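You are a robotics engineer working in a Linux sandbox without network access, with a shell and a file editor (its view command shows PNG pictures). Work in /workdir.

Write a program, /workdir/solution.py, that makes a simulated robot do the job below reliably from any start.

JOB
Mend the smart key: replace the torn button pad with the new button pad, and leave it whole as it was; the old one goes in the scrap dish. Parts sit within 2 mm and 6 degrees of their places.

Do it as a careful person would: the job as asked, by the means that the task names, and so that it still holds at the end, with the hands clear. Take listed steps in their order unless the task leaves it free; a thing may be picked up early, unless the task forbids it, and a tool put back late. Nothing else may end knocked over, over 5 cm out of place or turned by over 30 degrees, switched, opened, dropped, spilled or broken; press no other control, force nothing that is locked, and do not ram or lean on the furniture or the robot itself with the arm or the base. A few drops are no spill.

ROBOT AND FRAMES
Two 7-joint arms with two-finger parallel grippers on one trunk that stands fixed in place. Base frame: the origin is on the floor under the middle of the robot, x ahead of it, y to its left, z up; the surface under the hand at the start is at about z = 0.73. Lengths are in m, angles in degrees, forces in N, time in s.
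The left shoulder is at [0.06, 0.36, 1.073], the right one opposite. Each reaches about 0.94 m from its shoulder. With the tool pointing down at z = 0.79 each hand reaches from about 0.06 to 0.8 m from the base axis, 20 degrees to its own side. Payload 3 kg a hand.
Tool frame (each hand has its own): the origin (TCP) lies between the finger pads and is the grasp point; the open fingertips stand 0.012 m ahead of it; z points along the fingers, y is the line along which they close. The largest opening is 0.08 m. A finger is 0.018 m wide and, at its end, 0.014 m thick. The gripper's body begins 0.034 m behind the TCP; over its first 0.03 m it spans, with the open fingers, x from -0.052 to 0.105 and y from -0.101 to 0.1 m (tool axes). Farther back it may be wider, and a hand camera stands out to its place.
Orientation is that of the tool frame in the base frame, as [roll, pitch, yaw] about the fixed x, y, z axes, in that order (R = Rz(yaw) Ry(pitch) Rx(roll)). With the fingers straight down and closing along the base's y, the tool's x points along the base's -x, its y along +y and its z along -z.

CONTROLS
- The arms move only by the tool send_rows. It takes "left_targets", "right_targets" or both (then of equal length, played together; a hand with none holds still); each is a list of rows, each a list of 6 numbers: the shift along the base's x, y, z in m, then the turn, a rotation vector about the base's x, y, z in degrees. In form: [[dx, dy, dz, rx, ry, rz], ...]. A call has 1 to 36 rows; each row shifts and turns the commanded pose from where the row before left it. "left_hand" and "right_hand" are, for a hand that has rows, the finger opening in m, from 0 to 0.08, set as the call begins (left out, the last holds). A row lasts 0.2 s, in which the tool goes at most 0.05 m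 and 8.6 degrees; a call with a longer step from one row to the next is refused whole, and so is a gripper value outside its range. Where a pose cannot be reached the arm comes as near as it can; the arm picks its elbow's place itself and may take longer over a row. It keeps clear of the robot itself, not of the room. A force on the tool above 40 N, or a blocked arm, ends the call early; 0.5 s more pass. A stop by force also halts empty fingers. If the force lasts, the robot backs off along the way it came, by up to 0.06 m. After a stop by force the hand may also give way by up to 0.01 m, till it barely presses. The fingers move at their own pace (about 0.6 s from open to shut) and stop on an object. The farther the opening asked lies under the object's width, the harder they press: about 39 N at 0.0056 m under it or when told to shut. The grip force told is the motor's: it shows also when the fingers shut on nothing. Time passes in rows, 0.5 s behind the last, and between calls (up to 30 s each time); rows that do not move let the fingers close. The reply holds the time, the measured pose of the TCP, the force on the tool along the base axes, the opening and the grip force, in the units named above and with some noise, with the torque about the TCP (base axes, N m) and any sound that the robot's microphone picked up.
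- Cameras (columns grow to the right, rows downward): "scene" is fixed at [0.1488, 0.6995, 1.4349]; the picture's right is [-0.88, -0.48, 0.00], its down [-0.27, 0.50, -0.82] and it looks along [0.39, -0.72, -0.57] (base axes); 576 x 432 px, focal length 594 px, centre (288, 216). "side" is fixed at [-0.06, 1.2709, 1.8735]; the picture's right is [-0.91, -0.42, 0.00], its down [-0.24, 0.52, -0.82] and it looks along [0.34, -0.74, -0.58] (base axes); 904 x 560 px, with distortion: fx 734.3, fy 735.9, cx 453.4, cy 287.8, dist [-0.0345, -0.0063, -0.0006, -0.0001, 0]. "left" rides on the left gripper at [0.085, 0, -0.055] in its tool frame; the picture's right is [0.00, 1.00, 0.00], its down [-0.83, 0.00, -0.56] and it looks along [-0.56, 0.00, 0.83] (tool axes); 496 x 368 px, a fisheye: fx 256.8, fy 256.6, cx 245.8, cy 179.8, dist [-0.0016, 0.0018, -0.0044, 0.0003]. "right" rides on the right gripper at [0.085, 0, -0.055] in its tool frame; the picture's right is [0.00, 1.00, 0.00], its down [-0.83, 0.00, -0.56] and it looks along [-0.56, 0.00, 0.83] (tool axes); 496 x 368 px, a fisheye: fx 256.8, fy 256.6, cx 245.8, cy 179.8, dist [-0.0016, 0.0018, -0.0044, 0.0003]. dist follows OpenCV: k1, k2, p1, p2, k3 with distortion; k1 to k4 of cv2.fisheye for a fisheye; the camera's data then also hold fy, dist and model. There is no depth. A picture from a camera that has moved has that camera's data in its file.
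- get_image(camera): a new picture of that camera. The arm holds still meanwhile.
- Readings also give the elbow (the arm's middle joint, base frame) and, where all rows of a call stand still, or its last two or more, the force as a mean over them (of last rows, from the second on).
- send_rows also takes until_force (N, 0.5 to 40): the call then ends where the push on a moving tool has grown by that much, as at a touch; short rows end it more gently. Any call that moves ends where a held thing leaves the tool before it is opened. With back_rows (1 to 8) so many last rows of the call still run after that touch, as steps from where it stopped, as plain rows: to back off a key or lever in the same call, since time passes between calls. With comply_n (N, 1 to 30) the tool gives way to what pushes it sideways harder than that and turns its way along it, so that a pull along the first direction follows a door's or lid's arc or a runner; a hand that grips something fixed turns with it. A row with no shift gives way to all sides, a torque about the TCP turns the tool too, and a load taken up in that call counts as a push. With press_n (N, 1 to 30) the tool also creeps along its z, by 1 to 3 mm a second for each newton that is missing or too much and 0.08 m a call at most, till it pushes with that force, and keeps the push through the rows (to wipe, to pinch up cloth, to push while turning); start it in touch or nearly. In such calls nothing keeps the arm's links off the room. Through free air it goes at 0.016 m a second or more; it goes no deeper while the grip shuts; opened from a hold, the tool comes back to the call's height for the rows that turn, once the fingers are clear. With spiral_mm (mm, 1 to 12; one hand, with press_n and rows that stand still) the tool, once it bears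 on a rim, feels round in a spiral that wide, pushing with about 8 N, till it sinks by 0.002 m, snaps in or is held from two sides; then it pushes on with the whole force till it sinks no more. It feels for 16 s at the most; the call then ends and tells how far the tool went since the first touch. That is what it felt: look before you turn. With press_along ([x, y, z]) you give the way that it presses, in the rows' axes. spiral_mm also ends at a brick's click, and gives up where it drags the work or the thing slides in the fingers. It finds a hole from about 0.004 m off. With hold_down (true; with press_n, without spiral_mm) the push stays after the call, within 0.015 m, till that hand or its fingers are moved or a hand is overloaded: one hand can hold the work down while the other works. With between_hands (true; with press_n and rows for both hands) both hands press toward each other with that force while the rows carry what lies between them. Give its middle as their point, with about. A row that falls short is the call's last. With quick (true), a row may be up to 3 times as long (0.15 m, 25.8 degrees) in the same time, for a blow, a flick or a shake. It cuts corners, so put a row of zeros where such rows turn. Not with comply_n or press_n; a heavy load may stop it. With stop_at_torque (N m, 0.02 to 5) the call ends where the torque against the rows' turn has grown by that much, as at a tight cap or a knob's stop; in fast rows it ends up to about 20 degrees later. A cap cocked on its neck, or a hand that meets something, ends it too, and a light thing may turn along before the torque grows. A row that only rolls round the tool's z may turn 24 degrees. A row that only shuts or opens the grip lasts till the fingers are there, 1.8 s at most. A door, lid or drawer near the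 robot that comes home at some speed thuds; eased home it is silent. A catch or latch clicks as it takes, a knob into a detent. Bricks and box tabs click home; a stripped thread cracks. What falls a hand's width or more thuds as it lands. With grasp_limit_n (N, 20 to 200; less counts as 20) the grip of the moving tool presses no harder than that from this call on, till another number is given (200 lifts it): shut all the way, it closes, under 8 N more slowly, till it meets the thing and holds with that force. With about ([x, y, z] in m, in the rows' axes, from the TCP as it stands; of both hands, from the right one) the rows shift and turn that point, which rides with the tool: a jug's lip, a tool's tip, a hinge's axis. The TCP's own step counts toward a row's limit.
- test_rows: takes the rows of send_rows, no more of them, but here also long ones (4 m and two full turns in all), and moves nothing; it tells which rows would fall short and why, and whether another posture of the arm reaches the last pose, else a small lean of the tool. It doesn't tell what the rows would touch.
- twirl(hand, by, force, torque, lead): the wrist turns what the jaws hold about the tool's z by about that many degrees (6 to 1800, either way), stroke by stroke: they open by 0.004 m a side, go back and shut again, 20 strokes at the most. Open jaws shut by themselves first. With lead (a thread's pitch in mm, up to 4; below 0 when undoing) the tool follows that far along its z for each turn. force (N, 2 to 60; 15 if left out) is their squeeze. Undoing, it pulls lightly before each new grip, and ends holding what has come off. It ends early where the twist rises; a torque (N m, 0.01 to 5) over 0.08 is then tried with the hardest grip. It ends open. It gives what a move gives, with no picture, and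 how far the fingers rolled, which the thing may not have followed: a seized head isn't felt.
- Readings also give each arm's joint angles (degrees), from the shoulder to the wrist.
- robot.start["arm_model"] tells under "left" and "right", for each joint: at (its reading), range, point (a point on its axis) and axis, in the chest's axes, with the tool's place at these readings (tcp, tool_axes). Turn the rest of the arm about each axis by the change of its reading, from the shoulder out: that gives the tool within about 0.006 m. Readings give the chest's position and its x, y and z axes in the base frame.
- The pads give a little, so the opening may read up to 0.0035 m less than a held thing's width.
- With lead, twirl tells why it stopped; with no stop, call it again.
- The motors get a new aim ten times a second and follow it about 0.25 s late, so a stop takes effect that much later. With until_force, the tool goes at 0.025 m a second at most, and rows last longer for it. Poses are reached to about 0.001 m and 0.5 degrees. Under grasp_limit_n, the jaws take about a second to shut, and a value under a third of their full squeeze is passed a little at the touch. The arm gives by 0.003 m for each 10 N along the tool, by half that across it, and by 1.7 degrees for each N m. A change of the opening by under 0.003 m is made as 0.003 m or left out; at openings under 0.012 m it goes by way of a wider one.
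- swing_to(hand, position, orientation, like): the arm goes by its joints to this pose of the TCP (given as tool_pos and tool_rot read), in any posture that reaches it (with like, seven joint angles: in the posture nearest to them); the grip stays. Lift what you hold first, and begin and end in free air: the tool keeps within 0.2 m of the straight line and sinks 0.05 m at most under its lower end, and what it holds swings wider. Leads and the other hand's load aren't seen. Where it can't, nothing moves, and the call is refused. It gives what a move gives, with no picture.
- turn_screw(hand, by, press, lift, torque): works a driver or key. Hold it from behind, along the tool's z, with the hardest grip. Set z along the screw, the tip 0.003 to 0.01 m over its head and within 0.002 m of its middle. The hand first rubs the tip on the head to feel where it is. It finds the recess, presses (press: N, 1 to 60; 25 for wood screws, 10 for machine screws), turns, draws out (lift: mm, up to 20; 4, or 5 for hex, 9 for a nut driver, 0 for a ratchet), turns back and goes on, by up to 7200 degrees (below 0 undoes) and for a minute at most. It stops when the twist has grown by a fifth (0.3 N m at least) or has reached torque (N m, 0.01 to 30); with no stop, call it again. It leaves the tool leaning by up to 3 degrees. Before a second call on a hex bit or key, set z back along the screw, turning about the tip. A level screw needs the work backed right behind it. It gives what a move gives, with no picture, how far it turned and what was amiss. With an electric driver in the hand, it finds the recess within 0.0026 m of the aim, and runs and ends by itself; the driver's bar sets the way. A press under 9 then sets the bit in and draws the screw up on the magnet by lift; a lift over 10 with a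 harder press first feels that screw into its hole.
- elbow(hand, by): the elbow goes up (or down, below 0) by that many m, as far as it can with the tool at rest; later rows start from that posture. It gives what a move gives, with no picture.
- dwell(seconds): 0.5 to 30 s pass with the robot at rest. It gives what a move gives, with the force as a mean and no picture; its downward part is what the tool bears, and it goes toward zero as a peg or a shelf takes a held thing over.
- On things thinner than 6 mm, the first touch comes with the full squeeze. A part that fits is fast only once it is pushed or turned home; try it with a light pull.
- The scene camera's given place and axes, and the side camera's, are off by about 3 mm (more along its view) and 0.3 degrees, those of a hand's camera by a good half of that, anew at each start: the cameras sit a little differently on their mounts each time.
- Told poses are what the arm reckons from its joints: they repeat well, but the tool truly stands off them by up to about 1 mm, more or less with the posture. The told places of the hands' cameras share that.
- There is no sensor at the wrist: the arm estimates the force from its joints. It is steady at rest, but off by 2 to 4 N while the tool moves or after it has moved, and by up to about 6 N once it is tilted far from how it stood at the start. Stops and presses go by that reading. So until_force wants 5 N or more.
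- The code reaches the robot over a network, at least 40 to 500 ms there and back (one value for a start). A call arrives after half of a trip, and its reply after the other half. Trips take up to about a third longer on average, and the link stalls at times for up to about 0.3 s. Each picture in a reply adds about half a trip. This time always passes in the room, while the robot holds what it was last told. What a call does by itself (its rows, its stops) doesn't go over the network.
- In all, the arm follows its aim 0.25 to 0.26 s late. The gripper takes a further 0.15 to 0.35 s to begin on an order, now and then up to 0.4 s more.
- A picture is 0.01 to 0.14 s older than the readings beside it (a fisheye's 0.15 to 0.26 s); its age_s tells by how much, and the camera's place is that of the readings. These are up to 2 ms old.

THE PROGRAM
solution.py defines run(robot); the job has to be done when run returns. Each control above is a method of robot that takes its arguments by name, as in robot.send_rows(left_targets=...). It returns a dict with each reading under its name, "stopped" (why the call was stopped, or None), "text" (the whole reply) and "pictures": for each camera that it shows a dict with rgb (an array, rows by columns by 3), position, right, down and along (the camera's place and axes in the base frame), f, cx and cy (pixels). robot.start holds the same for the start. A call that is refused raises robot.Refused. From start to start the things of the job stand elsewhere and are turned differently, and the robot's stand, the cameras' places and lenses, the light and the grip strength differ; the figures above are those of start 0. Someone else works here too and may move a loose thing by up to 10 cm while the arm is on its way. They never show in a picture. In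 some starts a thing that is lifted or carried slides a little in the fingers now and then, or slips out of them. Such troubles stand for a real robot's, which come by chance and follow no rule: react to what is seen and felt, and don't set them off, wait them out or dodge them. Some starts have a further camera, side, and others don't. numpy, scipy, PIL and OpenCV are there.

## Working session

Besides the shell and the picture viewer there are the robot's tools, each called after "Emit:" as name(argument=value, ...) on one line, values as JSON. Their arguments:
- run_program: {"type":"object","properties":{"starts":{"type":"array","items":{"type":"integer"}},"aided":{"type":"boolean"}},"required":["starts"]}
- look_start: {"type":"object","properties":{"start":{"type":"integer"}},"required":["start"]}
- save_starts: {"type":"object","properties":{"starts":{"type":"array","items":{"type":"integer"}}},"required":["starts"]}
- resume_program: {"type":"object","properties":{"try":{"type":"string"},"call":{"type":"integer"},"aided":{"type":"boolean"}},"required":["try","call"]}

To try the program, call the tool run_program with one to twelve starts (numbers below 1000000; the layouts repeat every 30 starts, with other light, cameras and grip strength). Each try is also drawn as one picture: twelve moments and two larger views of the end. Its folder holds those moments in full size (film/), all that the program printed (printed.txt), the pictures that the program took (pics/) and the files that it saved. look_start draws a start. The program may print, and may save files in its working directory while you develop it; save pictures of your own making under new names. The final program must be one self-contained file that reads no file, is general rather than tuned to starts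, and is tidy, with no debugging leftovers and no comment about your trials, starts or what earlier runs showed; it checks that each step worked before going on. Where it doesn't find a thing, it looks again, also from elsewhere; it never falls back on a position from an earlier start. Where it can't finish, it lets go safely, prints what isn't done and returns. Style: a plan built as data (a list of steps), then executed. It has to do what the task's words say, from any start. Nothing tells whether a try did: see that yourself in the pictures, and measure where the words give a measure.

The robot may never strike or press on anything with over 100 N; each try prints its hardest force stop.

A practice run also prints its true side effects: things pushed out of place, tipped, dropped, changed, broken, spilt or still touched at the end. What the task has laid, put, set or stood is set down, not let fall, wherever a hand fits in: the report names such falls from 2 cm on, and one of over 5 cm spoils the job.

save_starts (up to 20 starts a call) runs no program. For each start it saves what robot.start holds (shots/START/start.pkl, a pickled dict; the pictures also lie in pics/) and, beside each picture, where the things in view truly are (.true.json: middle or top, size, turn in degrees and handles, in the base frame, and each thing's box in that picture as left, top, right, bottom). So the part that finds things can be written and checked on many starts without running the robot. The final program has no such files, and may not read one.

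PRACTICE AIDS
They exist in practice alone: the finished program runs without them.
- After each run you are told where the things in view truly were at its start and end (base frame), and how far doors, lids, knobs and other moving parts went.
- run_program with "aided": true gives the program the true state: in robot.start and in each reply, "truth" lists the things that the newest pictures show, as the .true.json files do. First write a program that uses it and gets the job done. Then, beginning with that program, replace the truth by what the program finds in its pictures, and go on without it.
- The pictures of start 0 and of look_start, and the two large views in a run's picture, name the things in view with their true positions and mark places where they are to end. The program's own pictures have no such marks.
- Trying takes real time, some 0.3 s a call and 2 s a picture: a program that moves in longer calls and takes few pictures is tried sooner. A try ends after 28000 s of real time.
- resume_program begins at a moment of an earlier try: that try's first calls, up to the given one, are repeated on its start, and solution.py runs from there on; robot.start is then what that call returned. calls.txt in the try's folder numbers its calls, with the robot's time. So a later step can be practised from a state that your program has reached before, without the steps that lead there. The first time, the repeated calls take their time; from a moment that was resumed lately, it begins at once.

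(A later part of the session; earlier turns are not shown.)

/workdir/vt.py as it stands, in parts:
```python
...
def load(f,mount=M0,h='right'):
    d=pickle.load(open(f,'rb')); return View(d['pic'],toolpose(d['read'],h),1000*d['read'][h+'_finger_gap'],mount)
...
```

```bash
cd /workdir && cat src/a_vision.py
```

```text
"""Mend the smart key: swap its torn button pad for the new one and close it again.

Lengths are in mm and angles in degrees. A pose is a 4 x 4 matrix in the base frame. The frame of
a part has its origin in the middle of its top face, x along it toward the key's loop and z up.
"""
from contextlib import suppress
from dataclasses import dataclass, replace
from itertools import chain, product

import cv2
import numpy as np
from numpy.linalg import inv, norm
from scipy.ndimage import gaussian_filter1d
from scipy.spatial.transform import Rotation


# ------------------------------------------------------------------------------------------ poses

def shift(x=0.0, y=0.0, z=0.0):
    pose = np.eye(4)
    pose[:3, 3] = x, y, z
    return pose


def turn(x=0.0, y=0.0, z=0.0):
    pose = np.eye(4)
    pose[:3, :3] = Rotation.from_rotvec([x, y, z], degrees=True).as_matrix()
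    return pose


def offset(six):
    return shift(*six[:3]) @ turn(*six[3:])


def as_six(pose):
    return np.r_[pose[:3, 3], Rotation.from_matrix(pose[:3, :3]).as_rotvec(degrees=True)]


def apply(pose, points):
    return points @ pose[:3, :3].T + pose[:3, 3]


def heading(pose):
    return np.degrees(np.arctan2(pose[1, 0], pose[0, 0]))


def tilt(pose):
    return np.degrees(np.arccos(np.clip(pose[2, 2], -1, 1)))


def wrap(angle, period=360):
    return (angle + period / 2) % period - period / 2


def level(pose, z=None):
    """The pose laid flat, at height z if one is given."""
    return shift(pose[0, 3], pose[1, 3], pose[2, 3] if z is None else z) @ turn(z=heading(pose))


def unit(vectors):
    return vectors / (norm(vectors, axis=-1, keepdims=True) + 1e-9)


DOWN = turn(y=180)  # the tool over a part: fingers across it, camera behind it
MOUNT = shift(85, 0, -55) @ turn(y=-34.27) @ turn(z=90)  # a hand's camera in its tool frame


# ----------------------------------------------------------------------------------------- shapes

LIGHTER, DARKER, ANY = (1, 1, 1), (-1, -1, -1), (0, 0, 0)  # steps of colour across an edge
LESS_RED, LESS_GREEN, LESS_BLUE, GREENER = (-1, 1, 0), (1, -2, 1), (1, 0, -1), (-1, 2, -1)


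def outline(length, width, radius, outward, x=0.0, z=0.0, near=np.nan, far=0.0, pitch=2.5):
    """Edge samples of a rounded rectangle: rows of x, y, far z, near z, direction, colour step.

    `near` and `far` tell how far above z the edge shows on the side that faces the camera and on
    the other; NaN is an edge that cannot be trusted. `outward` is how the colour changes there.
    """
    a, b = length / 2 - radius, width / 2 - radius

    def spread(size):
        count = int(round(size / pitch))
        return (np.arange(count) + 0.5) / max(count, 1)

    quarter = [(a * t, b + radius, 0, 1) for t in spread(a)]
    quarter += [(a + radius, b * t, 1, 0) for t in spread(b)]
    quarter += [(a + radius * np.cos(t), b + radius * np.sin(t), np.cos(t), np.sin(t))
                for t in spread(radius * np.pi / 2) * np.pi / 2]
    return np.array([(x + i * px, j * py, z + far, z + near, j * ny, -i * nx, 0, *outward)
                     for px, py, nx, ny in quarter for i in (1, -1) for j in (1, -1)])


def finger_edges(gap):
    """Edge samples of the two dark finger pads, in the tool frame."""
    rows = []
    for side in (1, -1):
        for start, end in np.array(FINGER_PAD) + (0, gap / 2, 0):
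            start, end = (start, end) if side > 0 else (end * (1, -1, 1), start * (1, -1, 1))
            for x, y, z in np.linspace(start, end, int(norm(end - start))):
                rows.append((x, y, z, z, *unit(end - start), *LIGHTER))
    return np.array(rows)


@dataclass(frozen=True, eq=False)
class Shape:
    name: str
    edges: np.ndarray
    size: tuple  # length, width, height
    tint: tuple  # bounds of log(red / green) and of log(blue / green) on the top face
    period: int = 180  # the turn after which it looks the same
    stance: str = "face up"
    others: tuple = ()  # its shapes in the other stances that a fall may leave it in

    @property
    def corners(self):
        length, width, height = self.size
        return np.array([*product((-length / 2, length / 2), (-width / 2, width / 2), (0, -height))])


def pad(name, tint, outward, near):
    """The shape of a button pad: its face has three dark dots, its back has none."""
    face = np.vstack([outline(56, 28.1, 4.3, outward, near=near), DOTS])
    back, edge = outline(56, 28.1, 4.3, outward, near=-3.9), outline(55, 4.2, 2, outward, near=-27.5)
    return Shape(name, face, (56, 28, 6.5), tint,
                 others=(Shape(name, back, (56, 28, 4), tint, stance="face down"),
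                         Shape(name, edge, (56, 6, 28), tint, stance="on edge")))


FINGER_PAD = (((9.1, 2, 9.2), (9.1, 8, 9.2)), ((9.1, 9.15, 7.7), (9.1, 9.25, -4.1)),
              ((7.1, 7.85, -6.1), (-7.1, 7.85, -6.1)), ((-9.1, 7, -5.35), (-9.1, 2, -5.35)))
NEUTRAL = (-0.2, 0.3, -0.3, 0.2)
DOTS = np.vstack([outline(4.7, 4.7, 2.35, LIGHTER, x=x, near=0, pitch=1.3) for x in (-17, 0, 17)])
HOLES = np.vstack([outline(11, 18, 2.7, DARKER, x=x, z=-7.5, near=0, far=-1.9) for x in (-17, 0, 17)])
WINDOW = outline(19, 19, 0.5, LIGHTER, x=19, near=0)
CONTACT = outline(12.1, 12.1, 6.05, GREENER, x=-14, near=0, pitch=1.5)
CHIP = outline(16, 16, 0.5, ANY, x=19, z=2.4, near=0, pitch=2)
RIM = np.array([row for row in outline(84, 41.7, 12.1, LIGHTER) if abs(row[0]) > 17])
LOOP = np.vstack([[row for row in outline(40, 26, 4, ANY, x=35, z=-9) if row[0] > 45],
                  outline(5, 13, 2, ANY, x=49, z=-9, near=0, pitch=1.5)])

KEY = Shape("key", outline(84, 41.9, 12.4, ANY), (84, 42, 19), NEUTRAL)
COVER = Shape("cover", outline(84, 41.9, 12.4, ANY, near=-8.6), (84, 42, 16), NEUTRAL)
SHELL = Shape("shell", RIM, (84, 42, 10), (-9, 9, -9, 9))
EMPTY_SHELL = replace(SHELL, name="empty shell", edges=np.vstack([RIM, HOLES]))
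CARRIER = Shape("carrier", np.vstack([outline(77, 35.2, 8.7, DARKER, near=-2.1), WINDOW]),
                (77, 35, 2.1), NEUTRAL, 360)
STACK = replace(CARRIER, size=(77, 35, 4))  # the carrier with the board under it
BOARD = Shape("board", np.vstack([outline(77, 35, 8.7, LESS_GREEN, near=-1.7), CONTACT, CHIP]),
              (77, 35, 1.7), (-2, -0.4, -1, -0.15), 360)
OLD_PAD = pad("torn pad", (0.0, 0.35, -0.9, -0.28), ANY, near=np.nan)
NEW_PAD = pad("new pad", (-1.2, -0.18, 0.22, 1.2), LESS_BLUE, near=-3.9)
SQUEEZED_OLD_PAD = replace(OLD_PAD, edges=np.vstack([outline(56, 27.3, 4.3, ANY, near=-3.9), DOTS]))
SQUEEZED_NEW_PAD = replace(NEW_PAD, edges=np.vstack([outline(56, 27.3, 4.3, LESS_BLUE, near=-3.9), DOTS]))
DISH = Shape("scrap dish", outline(97.3, 67.3, 8, LESS_RED, near=-19.5, pitch=3),
             (100, 70, 20), (0.5, 3, -2, 0.1))


# ----------------------------------------------------------------------------------------- seeing

class View:
    """A picture of a hand's camera, with the state of that hand."""

    def __init__(self, picture, tool, gap, mount):
        self.rgb = picture["rgb"].astype(np.float32)
        self.focal = np.array([picture["f"], picture.get("fy", picture["f"])])
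        self.centre = np.array([picture["cx"], picture["cy"]])
        self.lens = np.r_[np.asarray(picture["dist"])[::-1], 1]
        self.tool, self.gap = tool, gap
        self.camera = tool @ mount
        self.eye = self.camera[:3, 3]

    def pixels(self, points):
        local = (points - self.eye) @ self.camera[:3, :3]
        angle = np.arctan2(norm(local[..., :2], axis=-1), local[..., 2])
        radius = angle * np.polyval(self.lens, np.minimum(angle, 1.3) ** 2)
        return self.centre + self.focal * unit(local[..., :2]) * radius[..., None]

    def sample(self, pixels):
        return cv2.remap(self.rgb, pixels.astype(np.float32), None, cv2.INTER_LINEAR,
                         borderMode=cv2.BORDER_REPLICATE)

    def shows(self, points):
        """Which points are in the picture and not behind the hand."""
        pixels = self.pixels(points)
        shown = np.all((pixels > 4) & (pixels < np.array(self.rgb.shape[1::-1]) - 5), axis=-1)
        shown &= norm(pixels - self.centre, axis=-1) < 255
        eye = apply(inv(self.tool), self.eye)
        rays = apply(inv(self.tool), points) - eye
        for x in (10, 0, -10):
            share = (x - eye[0]) / np.minimum(rays[..., 0], -1e-6)
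            side = np.abs(eye[1] + share * rays[..., 1]) - self.gap / 2
            depth = eye[2] + share * rays[..., 2]
            flare = np.maximum(-3 - depth, 0)
            finger = (side > -1.5) & (side < 17 + 1.3 * flare) & (depth < 14)
            shown &= ~((share < 1) & (finger | (depth < -24 - 0.4 * x)))
        return shown

    def flatten(self, plane, half, step):
        """The picture as it falls on the xy-plane of a pose, and which of it can be seen."""
        xs, ys = (step * np.arange(-int(h / step), int(h / step) + 1) for h in half)
        points = apply(plane, np.stack(np.broadcast_arrays(xs, ys[:, None], 0.0), axis=-1))
        return self.sample(self.pixels(points)), self.shows(points)

    def find_edges(self, edges, pose, reach, on_hand=False):
        """Look for each edge sample within `reach` pixels of where the pose puts it."""
        eye = apply(inv(pose), self.eye)
        near = (eye[1] - edges[:, 1]) * edges[:, 4] > (eye[0] - edges[:, 0]) * edges[:, 5]
        points = np.c_[edges[:, :2], np.where(near, edges[:, 3], edges[:, 2])]
        usable = np.isfinite(points[:, 2])
        if not on_hand:
            usable &= self.shows(apply(pose, np.nan_to_num(points)))
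        points, edges = points[usable], edges[usable]
        if not len(points):
            return points, np.zeros((0, 2)), np.zeros((0, 2)), np.zeros(0)
        at = self.pixels(apply(pose, points))
        along = unit(self.pixels(apply(pose, points + 0.1 * edges[:, 4:7])) - at)
        across = along[:, ::-1] * (1, -1)
        steps = np.arange(-reach - 2, reach + 2.1, 0.25)
        line = at[:, None] + steps[:, None] * across[:, None]
        profile = sum(self.sample(line + k * along[:, None]) for k in (-1, 0, 1)) / 3
        slope = 4 * gaussian_filter1d(profile, 2.5, axis=1, order=1)
        strength = norm(slope, axis=2) * (np.einsum("nsc,nc->ns", slope, edges[:, 7:]) >= 0)
        left, mid, right = strength[:, :-2], strength[:, 1:-1], strength[:, 2:]
        peaks = (mid > left) & (mid >= right) & (np.abs(steps[1:-1]) <= reach)
        merit = peaks * mid / (1 + (steps[1:-1] / reach) ** 2)
        best = np.arange(len(points)), merit.argmax(axis=1)
        fine = (left - right)[best] / np.minimum(2 * (left - 2 * mid + right)[best], -1e-6)
        found = at + across * (steps[1:-1][best[1]] + 0.25 * np.clip(fine, -1, 1))[:, None]
        contrast = (peaks * mid)[best] / (profile.mean(axis=(1, 2)) + 30)
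        return points, found, across, contrast ** 2 / (contrast ** 2 + 0.04 ** 2)


def chroma(rgb):
    logs = np.log(rgb + 4)
    return logs[..., 0] - logs[..., 1], logs[..., 2] - logs[..., 1]


def tinted(rgb, tint):
    red, blue = chroma(rgb)
    return (tint[0] < red) & (red < tint[1]) & (tint[2] < blue) & (blue < tint[3])


@dataclass
class Fit:
    pose: np.ndarray
    support: float  # the share of the edges in sight that the picture bears out
    shape: Shape = None


def best_of(fits, count=None):
    """The best supported fit, or so many of the best."""
    ranked = sorted(fits, key=lambda found: -found.support)
    return ranked[:count] if count else (ranked + [Fit(np.eye(4), 0.0)])[0]


def candidates(view, shape, plane, half, swing=180, count=3):
    """Rough fits of a shape in a plane, within `half` of its origin and `swing` of its heading."""
    step = max(0.7, norm(view.eye - plane[:3, 3]) / view.focal[0])
    border = int(np.hypot(*shape.size[:2]) / 2 / step) + 2
    flat, shown = view.flatten(plane, np.add(half, border * step), step)
    flat = cv2.GaussianBlur(flat, (0, 0), 0.8)
    gx, gy = (cv2.Sobel(np.log(flat + 30), -1, i, 1 - i, scale=1 / 8) for i in (1, 0))
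    field = np.dstack([np.sum(gx * gx - gy * gy, axis=2), np.sum(2 * gx * gy, axis=2)])
    field *= (shown / (np.sum(gx * gx + gy * gy, axis=2) + 0.03 ** 2))[..., None]
    colour = np.where(shown, tinted(flat, shape.tint), 0.5).astype(np.float32)
    edges = shape.edges[np.abs(shape.edges[:, 2]) < 5]
    swing = min(swing, shape.period / 2)
    yaws = np.linspace(-swing, swing, 1 + 2 * int(swing * border / 130 + 0.99))
    scores = []
    for yaw in yaws:
        spin = turn(z=yaw)[:2, :2]
        cells = np.round(edges[:, :2] @ spin.T / step).astype(int) + border
        tx, ty = spin @ edges[:, 4:6].T
        stamp = np.zeros((2 * border + 1, 2 * border + 1, 2), np.float32)
        np.add.at(stamp, (cells[:, 1], cells[:, 0]), np.c_[ty * ty - tx * tx, -2 * tx * ty] / len(edges))
        face = cv2.fillConvexPoly(np.zeros(stamp.shape[:2], np.float32), cv2.convexHull(cells), 1)
        share = cv2.matchTemplate(colour, face / face.sum(), cv2.TM_CCORR)
        scores.append(cv2.matchTemplate(field, stamp, cv2.TM_CCORR) * np.clip(3 * share - 1.2, 0, 1))
    scores, fits = np.array(scores), []
    while len(fits) < count and scores.max() > 0.08:
        k, row, col = np.unravel_index(scores.argmax(), scores.shape)
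        x, y = step * (col - scores.shape[2] // 2), step * (row - scores.shape[1] // 2)
        fits.append(Fit(plane @ shift(x, y) @ turn(z=yaws[k]), scores.max(), shape))
        scores[np.abs(wrap(yaws - yaws[k], shape.period)) < 20,
               max(row - 4, 0):row + 5, max(col - 4, 0):col + 5] = 0
    return fits


def fit(view, edges, start, spread, prior=None, on_hand=False):
    """Fit a pose to the edges in a view, beginning at `start`.

    `spread` is how far the six numbers of the pose may be expected to lie from `prior`.
    """
    prior = start if prior is None else prior
    x, stiffness = as_six(inv(prior) @ start), np.power(spread, -2.0)

    def misses(x):
        return np.sum((view.pixels(apply(prior @ offset(x), points)) - found) * across, axis=1)

    for reach in (5, 4, 3, 2, 1.5, 1.5):
        points, found, across, trust = view.find_edges(edges, prior @ offset(x), reach, on_hand)
        miss, move = misses(x), np.zeros(6)
        slopes = np.transpose([(misses(x + d) - miss) / 0.01 for d in 0.01 * np.eye(6)])
        for _ in range(6):
            weighted = slopes.T * trust / (1 + ((miss + slopes @ move) / (0.35 * reach)) ** 2)
            move = np.linalg.solve(weighted @ slopes + np.diag(stiffness), -weighted @ miss - stiffness * x)
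        x = x + move
    agreed = np.sum(trust * (np.abs(misses(x)) < 0.8))
    return Fit(prior @ offset(x), agreed / max(len(trust), 0.5 * np.isfinite(edges[:, 2]).sum()))


def true_mount(picture, gap):
    """Where the camera really sits on the hand, from where it sees the fingers."""
    view, origin = View(picture, np.eye(4), gap, MOUNT), shift(*MOUNT[:3, 3])
    edges = finger_edges(gap)
    edges[:, :4] -= MOUNT[[0, 1, 2, 2], 3]
    best = best_of(fit(view, edges, shift(*start) @ origin, (2, 2, 2, 0.17, 0.17, 0.17), origin, True)
                   for start in product((-4, -2, 0, 2, 4), (-2, 0, 2), (-3, 0, 3)))
    return Fit(origin @ inv(best.pose) @ MOUNT, best.support)


def refine(view, rough, spread):
    return replace(fit(view, rough.shape.edges, rough.pose, spread), shape=rough.shape)


def detect(view, shape, plane, half, spread, swing=180):
    """The best fit of a shape near a plane; its support is zero if nothing is like it."""
    return best_of(refine(view, rough, spread) for rough in candidates(view, shape, plane, half, swing))


def detect_leaning(view, shape, near):
    """The best fit of a shape at any slant, about the line of sight through a pose."""
    sight, slants = unit(near[:3, 3] - view.eye), (-45, -30, -15, 0, 15, 30, 45)
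    planes = [shift(*depth * sight) @ level(near) @ turn(x=roll, y=pitch)
              for depth, roll, pitch in product((-12, 0, 12), slants, slants) if np.hypot(roll, pitch) < 50]
    rough = [found for plane in planes for found in candidates(view, shape, plane, (14, 14), 22, 1)]
    return best_of(refine(view, found, (5, 5, 6, 8, 8, 5)) for found in best_of(rough, 12))
```

```bash
cd /workdir && cat src/c_dev.py src/x_pull.py build.sh dg.sh lg.sh; cat runs/031_start40/calls.txt | head -70; ls runs/031_start40
```

```text
import pickle, time
np.set_printoptions(precision=2, suppress=True, linewidth=200)
LOG = open("log.txt", "w")
def fmt(a):
    if isinstance(a, Fit): return fmt(a.pose) + "@%.2f" % a.support + (" " + a.shape.stance if a.shape and a.shape.stance != "face up" else "")
    if isinstance(a, np.ndarray) and a.shape == (4, 4):
        return str(np.r_[a[:3, 3], heading(a), as_six(inv(level(a)) @ a)[3:5]].round(1).tolist())
    if isinstance(a, np.ndarray): return str(a.round(2).tolist())
    if isinstance(a, (float, np.floating)): return "%.2f" % a
    if isinstance(a, list): return "[" + " ".join(map(fmt, a)) + "]"
    return str(a)
def log(*a):
    LOG.write(" ".join(map(fmt, a)) + "\n"); LOG.flush()
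class spy:
    def __init__(s, robot):
        s.robot, s.n, s.seen = robot, 0, {}
        s.start = robot.start
        s.Refused = robot.Refused
        s.last = {k: v for k, v in robot.start.items() if k not in ("pictures", "arm_model")}
    def __getattr__(s, name):
        def call(**k):
            r = getattr(s.robot, name)(**k); s.n += 1
            s.last.update({a: b for a, b in r.items() if a != "pictures"})
            if name == "get_image":
                c = k["camera"]; p = dict(r["pictures"][c])
                pickle.dump({"pic": p, "read": s.last, "side": c}, open("p%03d.pkl" % s.n, "wb"))
                out = []
                for t in r.get("truth", []):
                    n = t["name"].replace("smart key ", "").replace("button ", "")
                    if any(w in n for w in ("cover", "shell", "pad", "board", "carrier", "cell", "dish")) and "centre" in t:
                        v = [round(1000 * x) for x in t["centre"]] + [round(t.get("yaw", 0)), t.get("tilt", 0)]
                        if n not in s.seen or np.abs(np.subtract(v, s.seen[n])).max() > 1: out.append("%s%s" % (n, v)); s.seen[n] = v
                log("   #%d pic %s t%.0f" % (s.n, c, s.last["time"]), *out)
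            elif name == "send_rows":
                h = "left" if "left_targets" in k else "right"; L = s.last
                st = (r["stopped"] or "")
                st = "TOUCH" if "force on the tool changed" in st else st
                log("      #%d %s n%d" % (s.n, h[0], len(k[h + "_targets"])), 1000 * np.array(L[h + "_tool_pos"]), "F", L[h + "_ft_force"], "g %.1f/%.0f" % (1000 * L[h + "_finger_gap"], L[h + "_grip_force"]), st, r.get("heard", ""))
            else:
                log("      #%d" % s.n, name, r["text"][:300].replace("\n", " | "))
            return r
        return call
def post_mortem(job):
    job.work.look()
    job.work.robot.get_image(camera="scene")

def pull_exp(self, PUSH=15, HIGH=4, TILT=25, AHEAD=0):
    work, aide = self.work, self.aide
    key = level(self.locate(KEY))
    self.shell = key @ shift(z=-PARTS["cover"].seat)
    grasp = key @ shift(AHEAD, 0, HIGH) @ turn(y=-TILT) @ DOWN
    pinch = key @ shift(58.5, 0, -6) @ turn(y=35) @ turn(z=180) @ DOWN
    approach = shift(z=20) @ pinch @ shift(z=-50)
    work.travel(shift(z=35) @ grasp, self.clear, opening=PARTS["cover"].opening)
    work.settle(grasp, within=0.4)
    aide.travel(shift(z=60) @ key @ shift(40) @ inv(key) @ approach, 0, opening=36)
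    aide.move(approach)
    aide.settle(pinch @ shift(z=-12), within=0.6)
    aide.feel(pinch, force=8, pace=2)
    aide.settle(pinch, within=0.4)
    aide.grip(0)
    f0 = aide.force.copy()
    way = -key[:3, 0] + (0, 0, -0.4)
    for _ in range(8):
        aide.send([np.r_[way, 0, 0, 0], STILL, STILL])
        push = (aide.force - f0) @ key[:3, 0]
        log("X push", push, aide.force - f0, apply(inv(key), aide.pose[:3, 3]))
        if push > PUSH: break
    work.heard = ""
    self.close_on("cover", key)
    start, w0 = work.pose[2, 3], work.force.copy()
    log("X grip", work.gap, work.readings["right_grip_force"], work.heard)
    for k in range(16):
        work.send([(0, 0, 1, 0, 0, 0), STILL, STILL])
        log("X pull", k + 1, work.pose[2, 3] - start, work.force - w0, aide.force - f0, apply(inv(key), aide.pose[:3, 3]), work.heard)
        if work.heard: break
    work.send([(0, 0, 3, 0, 0, 0)] * 3 + [STILL])
    log("X end", work.pose[2, 3] - start, work.force - w0, work.heard)
    work.look()
PLAN = PLAN[:2] + [("exp", pull_exp)]
#!/bin/bash
# build.sh dev|final
cd /workdir
if [ "$1" = final ]; then cat src/a_vision.py src/b_motion.py | grep -v '#DEV$' > solution.py; else cat src/a_vision.py src/b_motion.py src/c_dev.py > solution.py; fi
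python3 -m py_compile solution.py && wc -l solution.py
#!/bin/bash
# digest: dg.sh RUN [pattern]
for d in $(ls -d /workdir/runs/$1_start* | sort -t t -k4 -n); do echo "--- $(basename $d)"; grep -E "${2:-^(!!|search|leaning)}" $d/log.txt | cut -c1-${3:-170}; done
#!/bin/bash
# lg.sh RUNDIR [from-pattern] : log without the motion lines
sed -n "/${2:-== find the key}/,\$p" /workdir/runs/$1/log.txt | grep -vE "^      #|^spot|^   #[0-9]+ pic (right|left) t[0-9]+$" | cut -c1-${3:-160}
1 0.2 s get_image
2 4.0 s send_rows
3 5.2 s send_rows
4 6.5 s send_rows
5 9.3 s send_rows
6 9.6 s get_image
7 11.5 s send_rows
8 11.9 s get_image
9 16.4 s send_rows
10 18.8 s send_rows
11 19.9 s send_rows
12 20.2 s get_image
13 24.1 s send_rows
14 27.8 s send_rows
15 28.1 s get_image
16 31.9 s send_rows
17 34.4 s send_rows
18 35.4 s send_rows
19 35.7 s get_image
20 37.2 s send_rows
21 39.0 s send_rows
22 40.6 s send_rows
23 41.8 s send_rows
24 43.0 s send_rows
25 44.2 s send_rows
26 48.0 s send_rows
27 49.8 s send_rows
28 51.4 s send_rows
29 53.4 s send_rows
30 55.5 s send_rows
31 56.7 s send_rows
32 57.9 s send_rows
33 59.1 s send_rows
34 60.3 s send_rows
35 63.1 s send_rows
36 64.8 s send_rows
37 67.6 s send_rows
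38 69.3 s send_rows
39 70.9 s send_rows
40 72.5 s send_rows
41 74.2 s send_rows
42 75.8 s send_rows
43 77.5 s send_rows
44 79.2 s send_rows
45 80.8 s send_rows
46 82.5 s send_rows
47 84.7 s send_rows
48 86.7 s send_rows
49 88.3 s send_rows
50 90.1 s send_rows
51 93.9 s send_rows
52 96.1 s send_rows
53 97.5 s send_rows
54 100.0 s send_rows
55 103.8 s send_rows
56 104.2 s get_image
57 107.9 s send_rows
58 110.3 s send_rows
59 111.4 s send_rows
60 111.7 s get_image
61 113.1 s send_rows
62 114.9 s send_rows
63 116.5 s send_rows
64 117.8 s send_rows
65 119.0 s send_rows
66 120.2 s send_rows
67 121.4 s send_rows
68 125.2 s send_rows
69 127.0 s send_rows
70 130.9 s send_rows
calls.txt
film
film.png
log.txt
p001.pkl
p006.pkl
p008.pkl
p012.pkl
p015.pkl
p019.pkl
p056.pkl
p060.pkl
p102.pkl
p106.pkl
p143.pkl
p147.pkl
p180.pkl
p184.pkl
p223.pkl
p227.pkl
p254.pkl
p258.pkl
p288.pkl
p292.pkl
p314.pkl
p315.pkl
pics
printed.txt
solution.py
```

```bash
cd /workdir && sed -n '/== pull the cover/,$p' runs/031_start40/log.txt | head -130 | cut -c1-170; ls
```

```text
== pull the cover off
      #13 r n8 [462.2, -9.1, 1020.1] F [-0.40 -0.20 0.80] g 60.0/0  
      #14 r n14 [400.5, -40.2, 1019.6] F [-0.30 0.30 0.50] g 80.0/0  
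   #15 pic right t28
spot [329.6, 96.6, 731.3, 89.8, 0.0, 0.0]
      #16 r n14 [465.4, -10.6, 1019.9] F [-1.40 0.70 0.50] g 60.0/0  
      #17 r n8 [465.2, -10.2, 804.7] F [0.70 -0.10 1.00] g 60.0/0  
      #18 r n1 [465.1, -9.9, 804.8] F [0.60 0.10 1.00] g 60.0/0  
   #19 pic right t35
close key [465.1, -60.0, 770.1, 89.7, 0.1, -0.1]@0.98
      #20 r n2 [465.2, -9.5, 807.5] F [0.10 -0.70 0.70] g 60.0/0  
      #21 r n5 [465.8, -60.1, 808.0] F [0.80 -0.20 0.30] g 52.0/0  
      #22 r n4 [464.3, -59.9, 771.8] F [0.80 -0.40 -0.10] g 52.0/0  
      #23 r n2 [465.1, -60.0, 773.2] F [0.80 -0.50 -0.30] g 52.0/0  
      #24 r n2 [465.1, -60.0, 772.1] F [1.40 -0.90 -0.30] g 52.0/0  
      #25 r n2 [465.1, -60.1, 772.1] F [1.50 -0.80 -0.10] g 52.0/0  
      #26 l n15 [465.9, 67.4, 1019.9] F [0.00 0.10 -0.40] g 36.0/0  
      #27 l n5 [466.2, 67.6, 910.6] F [-0.40 -1.70 0.30] g 36.0/0  
      #28 l n4 [465.4, 24.4, 818.9] F [0.00 -1.70 0.10] g 36.0/0  
      #29 l n6 [465.5, 5.5, 773.6] F [-0.40 -1.30 -0.20] g 36.0/0  
      #30 l n6 [465.6, -1.9, 763.9] F [-0.30 -0.50 0.80] g 36.0/0  
      #31 l n2 [465.5, -1.9, 764.1] F [0.10 -0.20 0.40] g 36.0/0  
      #32 l n2 [465.0, -1.0, 764.5] F [0.20 -0.10 0.60] g 36.0/0  
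      #33 l n2 [465.0, -1.0, 764.4] F [0.30 -0.20 0.50] g 36.0/0  
      #34 l n2 [465.5, -1.6, 764.4] F [-0.20 -0.30 0.20] g 36.0/0  
      #35 l n8 [465.9, -1.2, 764.3] F [1.10 -0.60 1.20] g 24.8/26  
      #36 l n4 [466.0, -1.9, 764.2] F [-0.40 6.80 8.40] g 24.8/26  
      #37 r n8 [465.4, -59.6, 773.6] F [1.90 -0.60 3.40] g 41.7/26  
      #38 r n4 [465.4, -59.6, 773.7] F [2.20 -1.20 -3.10] g 41.7/26  
pull 0.40 [1.1, -1.3, -3.3] [-1.0, 7.0, 7.9] True
      #39 l n4 [466.3, -2.2, 764.0] F [-3.80 11.50 9.90] g 24.9/26  
      #40 r n4 [465.5, -59.6, 773.9] F [2.90 -2.30 -9.90] g 41.7/26  
pull 0.60 [1.8, -2.4, -10.1] [-3.7, 11.8, 10.0] True
      #41 l n4 [466.3, -2.2, 764.0] F [-3.10 12.90 12.40] g 24.9/26  
      #42 r n4 [465.5, -59.3, 775.3] F [2.60 -2.50 -12.70] g 41.7/26  
pull 2.00 [1.5, -2.6, -12.9] [-3.4, 12.8, 12.5] True
      #43 l n4 [466.2, -2.4, 763.9] F [-6.20 17.60 15.80] g 24.9/26  
      #44 r n4 [465.8, -60.2, 780.1] F [2.20 -4.70 -6.80] g 41.7/26  
pull 6.80 [1.1, -4.8, -7.0] [-4.3, 13.0, 15.4] True
      #45 r n4 [465.8, -60.5, 779.6] F [2.00 2.20 0.10] g 41.7/26  
      #46 r n7 [465.7, -60.7, 778.9] F [-0.30 0.70 0.20] g 41.7/26 TOUCH 
      #47 l n5 [466.5, -5.2, 764.1] F [-0.30 -0.80 0.00] g 36.2/0  
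      #48 l n6 [465.1, 25.3, 819.2] F [0.40 -1.00 -1.40] g 36.2/0  
      #49 l n4 [466.1, 66.9, 910.2] F [-0.20 -0.70 0.10] g 36.2/0  
      #50 l n5 [466.1, 66.7, 1019.8] F [0.10 -0.40 -1.60] g 36.2/0  
      #51 l n15 [399.6, 521.0, 1020.0] F [0.10 -1.50 -1.30] g 80.0/0  
!! the cover does not come off
      #52 r n5 [465.9, -61.2, 779.1] F [0.60 0.50 -0.10] g 46.6/0  
      #53 r n3 [466.1, -60.9, 794.3] F [-0.20 1.00 -0.10] g 46.6/0  
      #54 r n8 [465.8, -61.5, 1019.6] F [0.00 -0.70 0.10] g 46.6/0  
      #55 r n15 [399.6, -40.1, 1019.6] F [0.50 -0.40 0.60] g 79.6/0  
   #56 pic right t104 cover[465, -63, 766, -91, 3] shell[465, -57, 760, -91, 3]
spot [327.9, 96.7, 731.1, 89.7, 0.0, 0.0]
      #57 r n14 [466.2, -10.3, 1019.8] F [-1.70 0.00 0.50] g 59.7/0  
      #58 r n8 [465.2, -10.5, 804.5] F [-0.40 0.00 0.60] g 59.7/0  
      #59 r n1 [465.1, -10.4, 804.7] F [-0.40 0.10 0.60] g 59.7/0  
   #60 pic right t111
close key [465.3, -61.3, 774.1, 89.1, -0.0, 2.7]@0.94
      #61 r n2 [465.1, -10.7, 811.7] F [-0.60 0.20 0.50] g 59.7/0  
      #62 r n5 [466.1, -61.0, 811.5] F [-0.50 0.50 -0.80] g 51.7/0  
      #63 r n4 [464.9, -61.0, 776.8] F [-0.10 0.80 0.60] g 51.7/0  
      #64 r n2 [465.0, -61.4, 776.7] F [-0.50 0.20 0.30] g 51.7/0  
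      #65 r n2 [465.0, -61.5, 776.7] F [-0.40 0.00 0.50] g 51.7/0  
      #66 r n2 [466.1, -60.5, 776.8] F [-0.20 -0.20 0.50] g 51.7/0  
      #67 r n2 [465.0, -61.5, 776.8] F [0.00 -0.30 0.50] g 51.7/0  
      #68 l n15 [467.2, 64.5, 1019.9] F [0.20 0.00 -0.10] g 35.5/0  
      #69 l n5 [468.0, 67.2, 914.3] F [0.60 -0.90 -0.70] g 35.5/0  
      #70 l n4 [466.7, 22.9, 823.5] F [-1.40 -1.80 0.20] g 35.5/0  
      #71 l n6 [465.6, 4.1, 777.4] F [0.40 -0.10 0.60] g 35.5/0  
      #72 l n2 [467.1, 4.1, 777.5] F [-0.20 -1.00 1.10] g 35.5/0  
      #73 l n2 [466.1, 3.7, 778.5] F [-0.10 -0.60 1.00] g 35.5/0  
      #74 l n7 [466.5, -1.9, 767.9] F [1.10 -0.70 -0.90] g 35.5/0  
      #75 l n2 [466.3, -3.5, 767.9] F [0.80 -0.70 -0.30] g 35.5/0  
      #76 l n2 [465.7, -2.7, 768.1] F [0.10 -0.80 0.60] g 35.5/0  
      #77 l n2 [466.3, -2.8, 768.0] F [0.50 -1.00 -0.20] g 35.5/0  
      #78 l n8 [466.4, -2.8, 768.0] F [0.60 -1.00 0.10] g 24.8/26  
      #79 l n4 [466.6, -6.1, 768.0] F [0.00 0.70 5.50] g 24.8/26  
      #80 r n8 [465.3, -61.8, 776.9] F [-0.50 -0.60 -0.10] g 41.7/26  
      #81 r n4 [465.3, -61.9, 777.1] F [-0.50 -1.00 -2.80] g 41.7/26  
pull 0.30 [0.3, -0.6, -2.7] [-0.6, 0.4, 5.5] True
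      #82 l n4 [466.7, -7.0, 767.8] F [-1.80 4.00 8.80] g 24.8/26  
      #83 r n4 [465.6, -62.7, 778.3] F [1.40 -2.70 -6.40] g 41.7/26  
pull 1.50 [2.2, -2.3, -6.3] [-1.9, 2.4, 8.8] True
      #84 l n4 [466.7, -8.0, 768.0] F [-2.30 4.30 11.30] g 24.8/26  
      #85 r n4 [466.0, -63.0, 779.8] F [1.00 -4.00 -6.80] g 41.7/26  
pull 3.00 [1.8, -3.6, -6.7] [-2.3, 4.2, 11.2] True
      #86 l n4 [467.2, -9.2, 768.1] F [-2.00 6.10 11.20] g 24.8/26  
      #87 r n4 [466.1, -63.5, 782.6] F [2.70 -5.10 -6.40] g 41.7/26  
pull 5.80 [3.5, -4.7, -6.3] [-2.4, 6.1, 11.5] True
      #88 l n4 [467.2, -9.9, 768.1] F [-3.20 7.70 14.10] g 24.8/26  
      #89 r n4 [466.2, -63.5, 784.5] F [2.90 -5.00 -6.50] g 41.7/26  
pull 7.70 [3.7, -4.6, -6.4] [-2.9, 6.6, 14.4] True
      #90 r n4 [466.5, -64.0, 784.1] F [1.60 -3.00 -2.40] g 41.7/26  
      #91 r n4 [466.9, -64.1, 784.1] F [-0.20 -4.00 -1.50] g 41.7/26  
      #92 r n8 [467.0, -64.3, 783.9] F [-0.10 -0.30 0.10] g 41.7/26 TOUCH 
      #93 l n5 [467.8, -10.8, 768.1] F [0.40 -0.10 -0.30] g 35.8/0  
      #94 l n6 [467.3, 23.0, 822.4] F [1.10 -1.10 -0.50] g 35.8/0  
      #95 l n4 [467.3, 66.4, 914.9] F [0.20 -1.20 0.00] g 35.8/0  
      #96 l n5 [467.4, 66.2, 1020.2] F [-0.10 -1.40 -1.00] g 35.8/0  
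      #97 l n15 [399.5, 520.2, 1020.2] F [1.20 -1.00 -0.30] g 80.0/0  
!! the cover does not come off
      #98 r n5 [466.5, -63.6, 784.0] F [1.00 0.90 -0.70] g 46.6/0  
      #99 r n3 [467.0, -63.2, 798.0] F [0.30 0.70 -0.70] g 46.6/0  
      #100 r n8 [466.5, -63.9, 1020.2] F [1.10 0.30 0.20] g 46.6/0  
      #101 r n15 [399.4, -39.7, 1020.1] F [-1.00 0.70 0.30] g 79.6/0  
   #102 pic right t189 cover[466, -70, 766, -92, 3] shell[466, -64, 760, -92, 3]
spot [329.9, 95.0, 735.1, 89.1, 0.0, 0.0]
      #103 r n14 [466.0, -11.1, 1020.3] F [-1.20 0.20 -0.10] g 59.7/0  
      #104 r n8 [465.9, -11.1, 809.0] F [-0.40 -1.00 0.70] g 59.7/0  
      #105 r n1 [465.9, -11.1, 809.1] F [-0.40 -0.90 0.70] g 59.7/0  
   #106 pic right t196
close key [466.0, -68.6, 774.2, 88.2, -0.2, 2.6]@0.98
      #107 r n2 [465.9, -11.2, 811.2] F [-0.40 -0.80 0.50] g 59.7/0  
      #108 r n5 [465.4, -68.2, 811.6] F [-0.60 0.50 -0.50] g 51.7/0  
      #109 r n4 [466.2, -68.7, 776.8] F [-0.80 0.20 -0.20] g 51.7/0  
      #110 l n15 [469.6, 59.0, 1020.2] F [0.00 -0.80 0.10] g 36.4/0  
      #111 l n5 [469.9, 58.9, 914.9] F [0.00 -0.40 -0.30] g 36.4/0  
      #112 l n4 [469.2, 15.0, 822.5] F [-0.30 -0.60 0.10] g 36.4/0  
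      #113 l n6 [468.3, -2.2, 778.0] F [0.90 -0.30 -0.20] g 36.4/0  
      #114 l n2 [468.0, -3.5, 778.1] F [1.20 -0.70 -0.40] g 36.4/0  
      #115 l n2 [468.1, -3.2, 778.1] F [0.90 -0.70 -0.10] g 36.4/0  
      #116 l n7 [468.3, -10.4, 768.7] F [-0.40 -1.00 0.20] g 36.4/0  
      #117 l n2 [467.6, -9.5, 767.7] F [0.00 -1.70 0.00] g 36.4/0  
      #118 l n2 [468.2, -10.3, 768.7] F [-0.40 -1.20 -0.10] g 36.4/0  
      #119 l n2 [468.0, -10.1, 768.0] F [-0.30 -1.20 -0.70] g 36.4/0  
      #120 l n8 [467.7, -10.5, 768.0] F [0.00 -1.40 -0.70] g 24.8/26  
      #121 l n4 [467.9, -13.7, 768.1] F [-0.10 2.00 3.90] g 24.8/26  
      #122 r n8 [466.5, -68.8, 777.0] F [-0.50 -0.80 -0.10] g 41.7/26  
      #123 r n4 [466.4, -69.1, 777.4] F [-0.20 -0.50 -6.40] g 41.7/26  
pull 0.50 [0.7, -0.2, -6.2] [-0.5, 0.4, 4.4] True
P.pkl
__pycache__
ba.py
ba1.py
build.sh
col.py
crop.py
dg.sh
drop.sh
ed.py
geo.py
lg.sh
lib0.py
main.py
main_seq.py
mont.py
mount0.pkl
old_a_vision_v2.py
old_a_vision_v3.py
old_a_vision_v4.py
old_a_vision_v5.py
old_b_motion_v1.py
old_b_motion_v2.py
old_b_motion_v3.py
old_b_motion_v4.py
old_b_motion_v5.py
pics
runs
shots
solution.py
src
start0
t1.py
t10.py
t11.py
t12.py
t13.py
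t14.py
t15.py
t2.py
t3.py
t4.py
t5.py
t6.py
t7.py
t8.py
t9.py
v
vt.py
```

View /workdir/runs/031_start40/film.png

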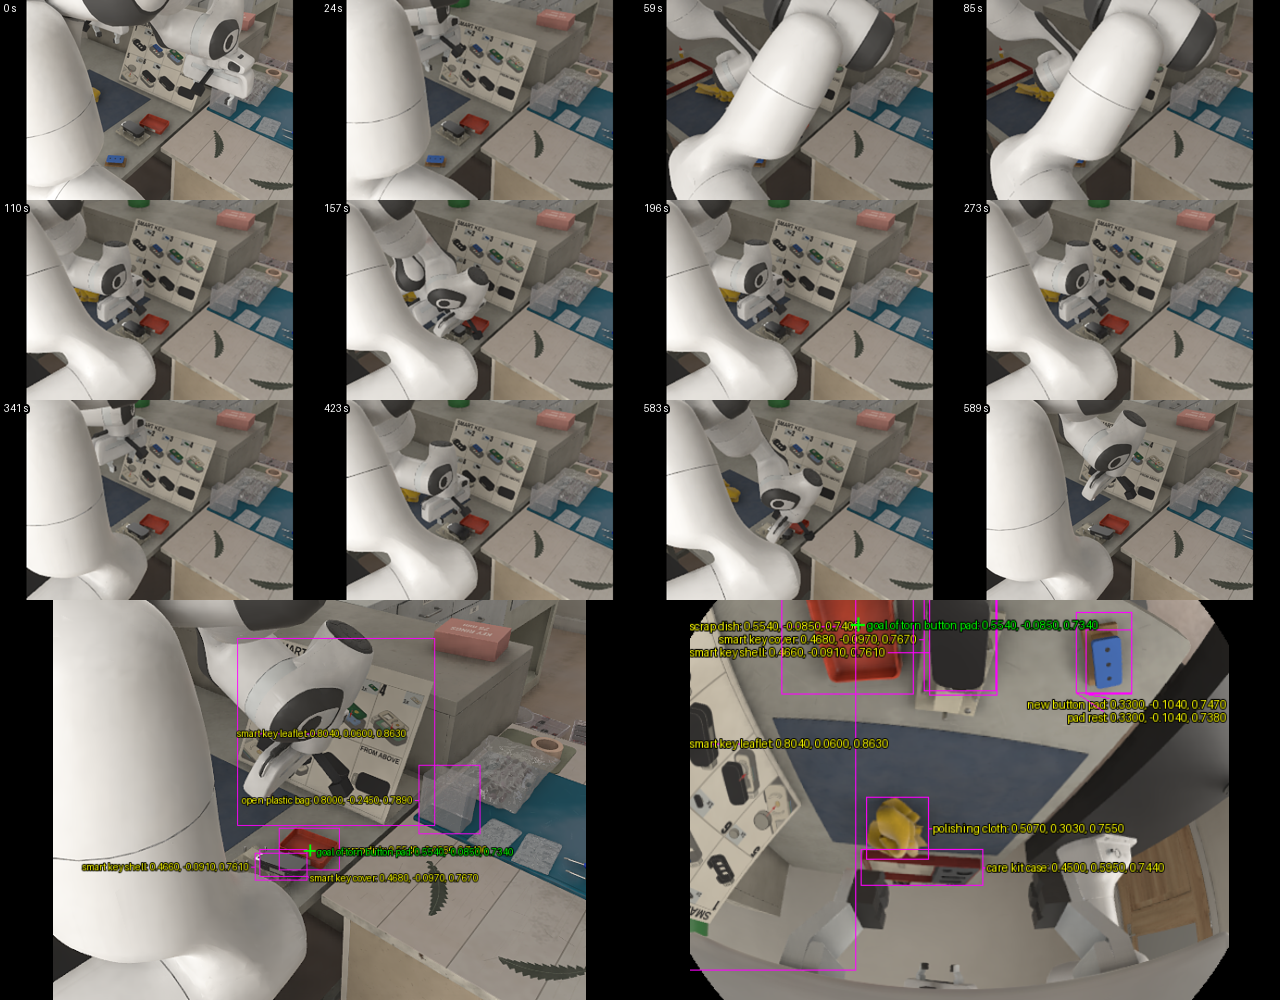

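```bash
cd /workdir && cat vt.py; python3 -c "
import pickle, cv2, numpy as np
ims=[]
for r,n in (('031_start40',19),('031_start40',60)):
    d=pickle.load(open(f'runs/{r}/p{n:03d}.pkl','rb')); ims.append(cv2.resize(d['pic']['rgb'][40:330,100:400],None,fx=2.5,fy=2.5,interpolation=cv2.INTER_CUBIC))
cv2.imwrite('v/a.png',np.hstack(ims)[...,::-1])
"; ls shots | head -50; python3 -c "
import json
d=json.load(open('/workdir/start0/pics/000_scene.json'));print(d)"; ls shots/0 shots/0/pics
```

```text
import sys,pickle,time,numpy as np,cv2,importlib.util
from scipy.spatial.transform import Rotation
exec(open('/workdir/src/a_vision.py').read())
np.set_printoptions(precision=2,suppress=True,linewidth=170)
def toolpose(r,h):
    T=shift(*1000*np.array(r[h+'_tool_pos'])); T[:3,:3]=Rotation.from_euler('xyz',r[h+'_tool_rot'],degrees=True).as_matrix(); return T
M0=shift(85.61,-0.3,-57.06)@turn(0.01,0.04,-0.1)@turn(y=-34.27)@turn(z=90)
def load(f,mount=M0,h='right'):
    d=pickle.load(open(f,'rb')); return View(d['pic'],toolpose(d['read'],h),1000*d['read'][h+'_finger_gap'],mount)
def draw(view,items,sc=3,box=None,gamma=0.7,on_hand=False):
    im=cv2.resize((255*(view.rgb/255)**gamma).astype('uint8'),None,fx=sc,fy=sc,interpolation=cv2.INTER_CUBIC)
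    allp=[]
    for edges,pose in items:
        P,F,A,t=view.find_edges(edges,pose,1.5,on_hand)
        if not len(P): continue
        at=view.pixels(apply(pose,P)); m=np.abs(((at-F)*A).sum(1)); allp.append(at)
        for a,tt,mm in zip(at,t,m):
            cv2.circle(im,tuple(np.round(((a+.5)*sc-.5)*8).astype(int)),10,(0,255,0) if tt>.5 and mm<.8 else (255,255,0) if tt>.2 and mm<.8 else (255,0,0),-1,cv2.LINE_AA,3)
    if box is None and allp:
        a=np.vstack(allp); box=np.r_[np.maximum(a.min(0)-18,0),a.max(0)+18].astype(int)
    return im if box is None else im[box[1]*sc:box[3]*sc,box[0]*sc:box[2]*sc]
def sheet(ims,cols,dst,size=(480,560),labels=None):
    M=np.zeros((size[1]*((len(ims)+cols-1)//cols),size[0]*cols,3),'uint8')
    for i,im in enumerate(ims):
        s=min((size[0]-3)/im.shape[1],(size[1]-3)/im.shape[0]); im=cv2.resize(im,None,fx=s,fy=s,interpolation=cv2.INTER_AREA if s<1 else cv2.INTER_CUBIC)
        if labels: cv2.putText(im,labels[i],(3,14),0,0.5,(0,255,255),1,cv2.LINE_AA)
        M[(i//cols)*size[1]:(i//cols)*size[1]+im.shape[0],(i%cols)*size[0]:(i%cols)*size[0]+im.shape[1]]=im
    cv2.imwrite(dst,M[...,::-1])
def show(P): return np.r_[P[:3,3],heading(P),as_six(inv(level(P))@P)[3:5]]
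import re
def mount_of(run,side='right'):
    for l in open(run+'/log.txt'):
        m=re.match(r'mount %s \[(.*)\] (.*)'%side,l)
        if m and float(m.group(2))>0.8: break
    f=sorted(__import__('glob').glob(run+'/p[0-9]*.pkl'))
    for g in f:
        d=pickle.load(open(g,'rb'))
        if d['side']==side:
            r=true_mount(d['pic'],1000*d['read'][side+'_finger_gap'])
            if r.support>0.8: return r.pose
def rl(run,n,cache={}):
    if run not in cache: cache[run]=mount_of('runs/'+run)
    return load('runs/%s/p%03d.pkl'%(run,n),cache[run])
import glob,json,os
def pics(run,pat):
    n=None;out=[]
    for l in open('runs/%s/log.txt'%run):
        m=re.match(r'   #(\d+) pic right',l)
        if m: n=int(m.group(1))
        if re.match(pat,l):
            p=json.loads(re.search(r'(\[[^\]]*\])',l).group(1)); out.append((n,shift(*p[:3])@turn(z=p[3])@turn(x=p[4],y=p[5]),float(l.split('@')[1][:4])))
    return out
def crop(v,p,r=75):
    c=v.pixels(p[:3,3]); return draw(v,[],sc=3,box=np.maximum(np.r_[c-r,c+r],0).astype(int))
def runs(pat): return [os.path.basename(d) for d in sorted(glob.glob('/workdir/runs/'+pat))]
0
1
10
11
12
13
14
15
16
17
18
19
2
20
21
22
23
24
25
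26
27
28
29
3
4
5
6
7
8
9
900030
900031
900032
900033
900034
900035
900036
900037
900038
900039
900040
900041
900042
900043
900044
900045
900046
900047
900048
900049
{'position': [0.1488, 0.6995, 1.4349], 'right': [-0.8782, -0.4783, 0.0], 'down': [-0.2716, 0.4987, -0.8231], 'along': [0.3937, -0.7229, -0.5679], 'f': 593.5, 'cx': 288.0, 'cy': 216.0, 'age_s': 0.107}
shots/0:
pics
start.pkl

shots/0/pics:
000_left.json
000_left.png
000_left.true.json
000_right.json
000_right.png
000_right.true.json
000_scene.json
000_scene.png
000_scene.true.json
000_side.json
000_side.png
000_side.true.json
```

View /workdir/v/a.png

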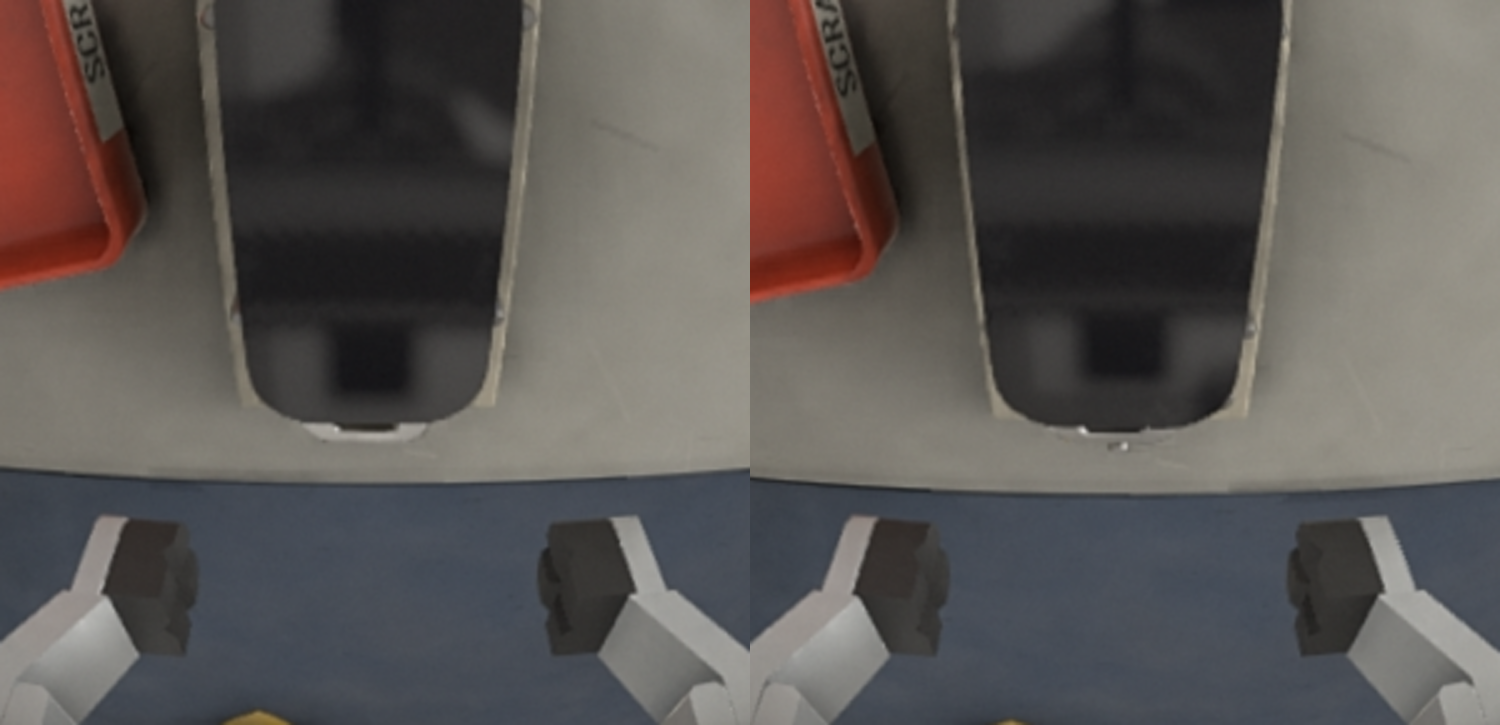

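```bash
cd /workdir && python3 -c "
import json
d=json.load(open('shots/0/pics/000_right.true.json'))
for t in (d if isinstance(d,list) else d.get('things',d)):
    if 'key' in t['name'] or 'pad' in t['name'] or 'holder' in t['name']: print(t)
"; ls v | head -80; ls runs | sed 's/_start.*//' | uniq -c
```

```text
{'name': 'new button pad', 'centre': [0.331, -0.014, 0.747], 'size': [0.056, 0.028, 0.006], 'yaw': -62.0, 'tilt': 0, 'foot_top_z': [0.744, 0.75], 'box': [379, -34, 431, 15]}
{'name': 'smart key cover', 'centre': [0.465, -0.01, 0.763], 'size': [0.084, 0.042, 0.016], 'yaw': -90.0, 'tilt': 0, 'foot_top_z': [0.755, 0.771], 'box': [373, 61, 433, 103]}
{'name': 'smart key leaflet', 'centre': [0.806, 0.136, 0.863], 'size': [0.42, 0.193, 0.265], 'yaw': -91.0, 'tilt': 0, 'foot_top_z': [0.73, 0.995], 'box': [303, 197, 509, 355]}
{'name': 'smart key shell', 'centre': [0.465, -0.003, 0.757], 'size': [0.097, 0.042, 0.01], 'yaw': -90.0, 'tilt': 0, 'foot_top_z': [0.752, 0.762], 'box': [370, 60, 434, 100]}
{'name': 'pad rest', 'centre': [0.331, -0.014, 0.738], 'size': [0.068, 0.036, 0.016], 'yaw': -62.0, 'tilt': 0, 'foot_top_z': [0.73, 0.746], 'box': [368, -39, 430, 21]}
a.png
b.png
c.png
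      1 003
      1 004
      1 005
      1 006
      1 007
      1 008
      1 009
      1 010
      1 011
      1 012
      1 013
      1 014
      1 016
      3 017
      8 018
      3 019
      3 020
      1 021
      1 022
      1 023
      1 024
      2 025
      4 026
     10 027
      9 028
      5 029
      5 030
     12 031
```

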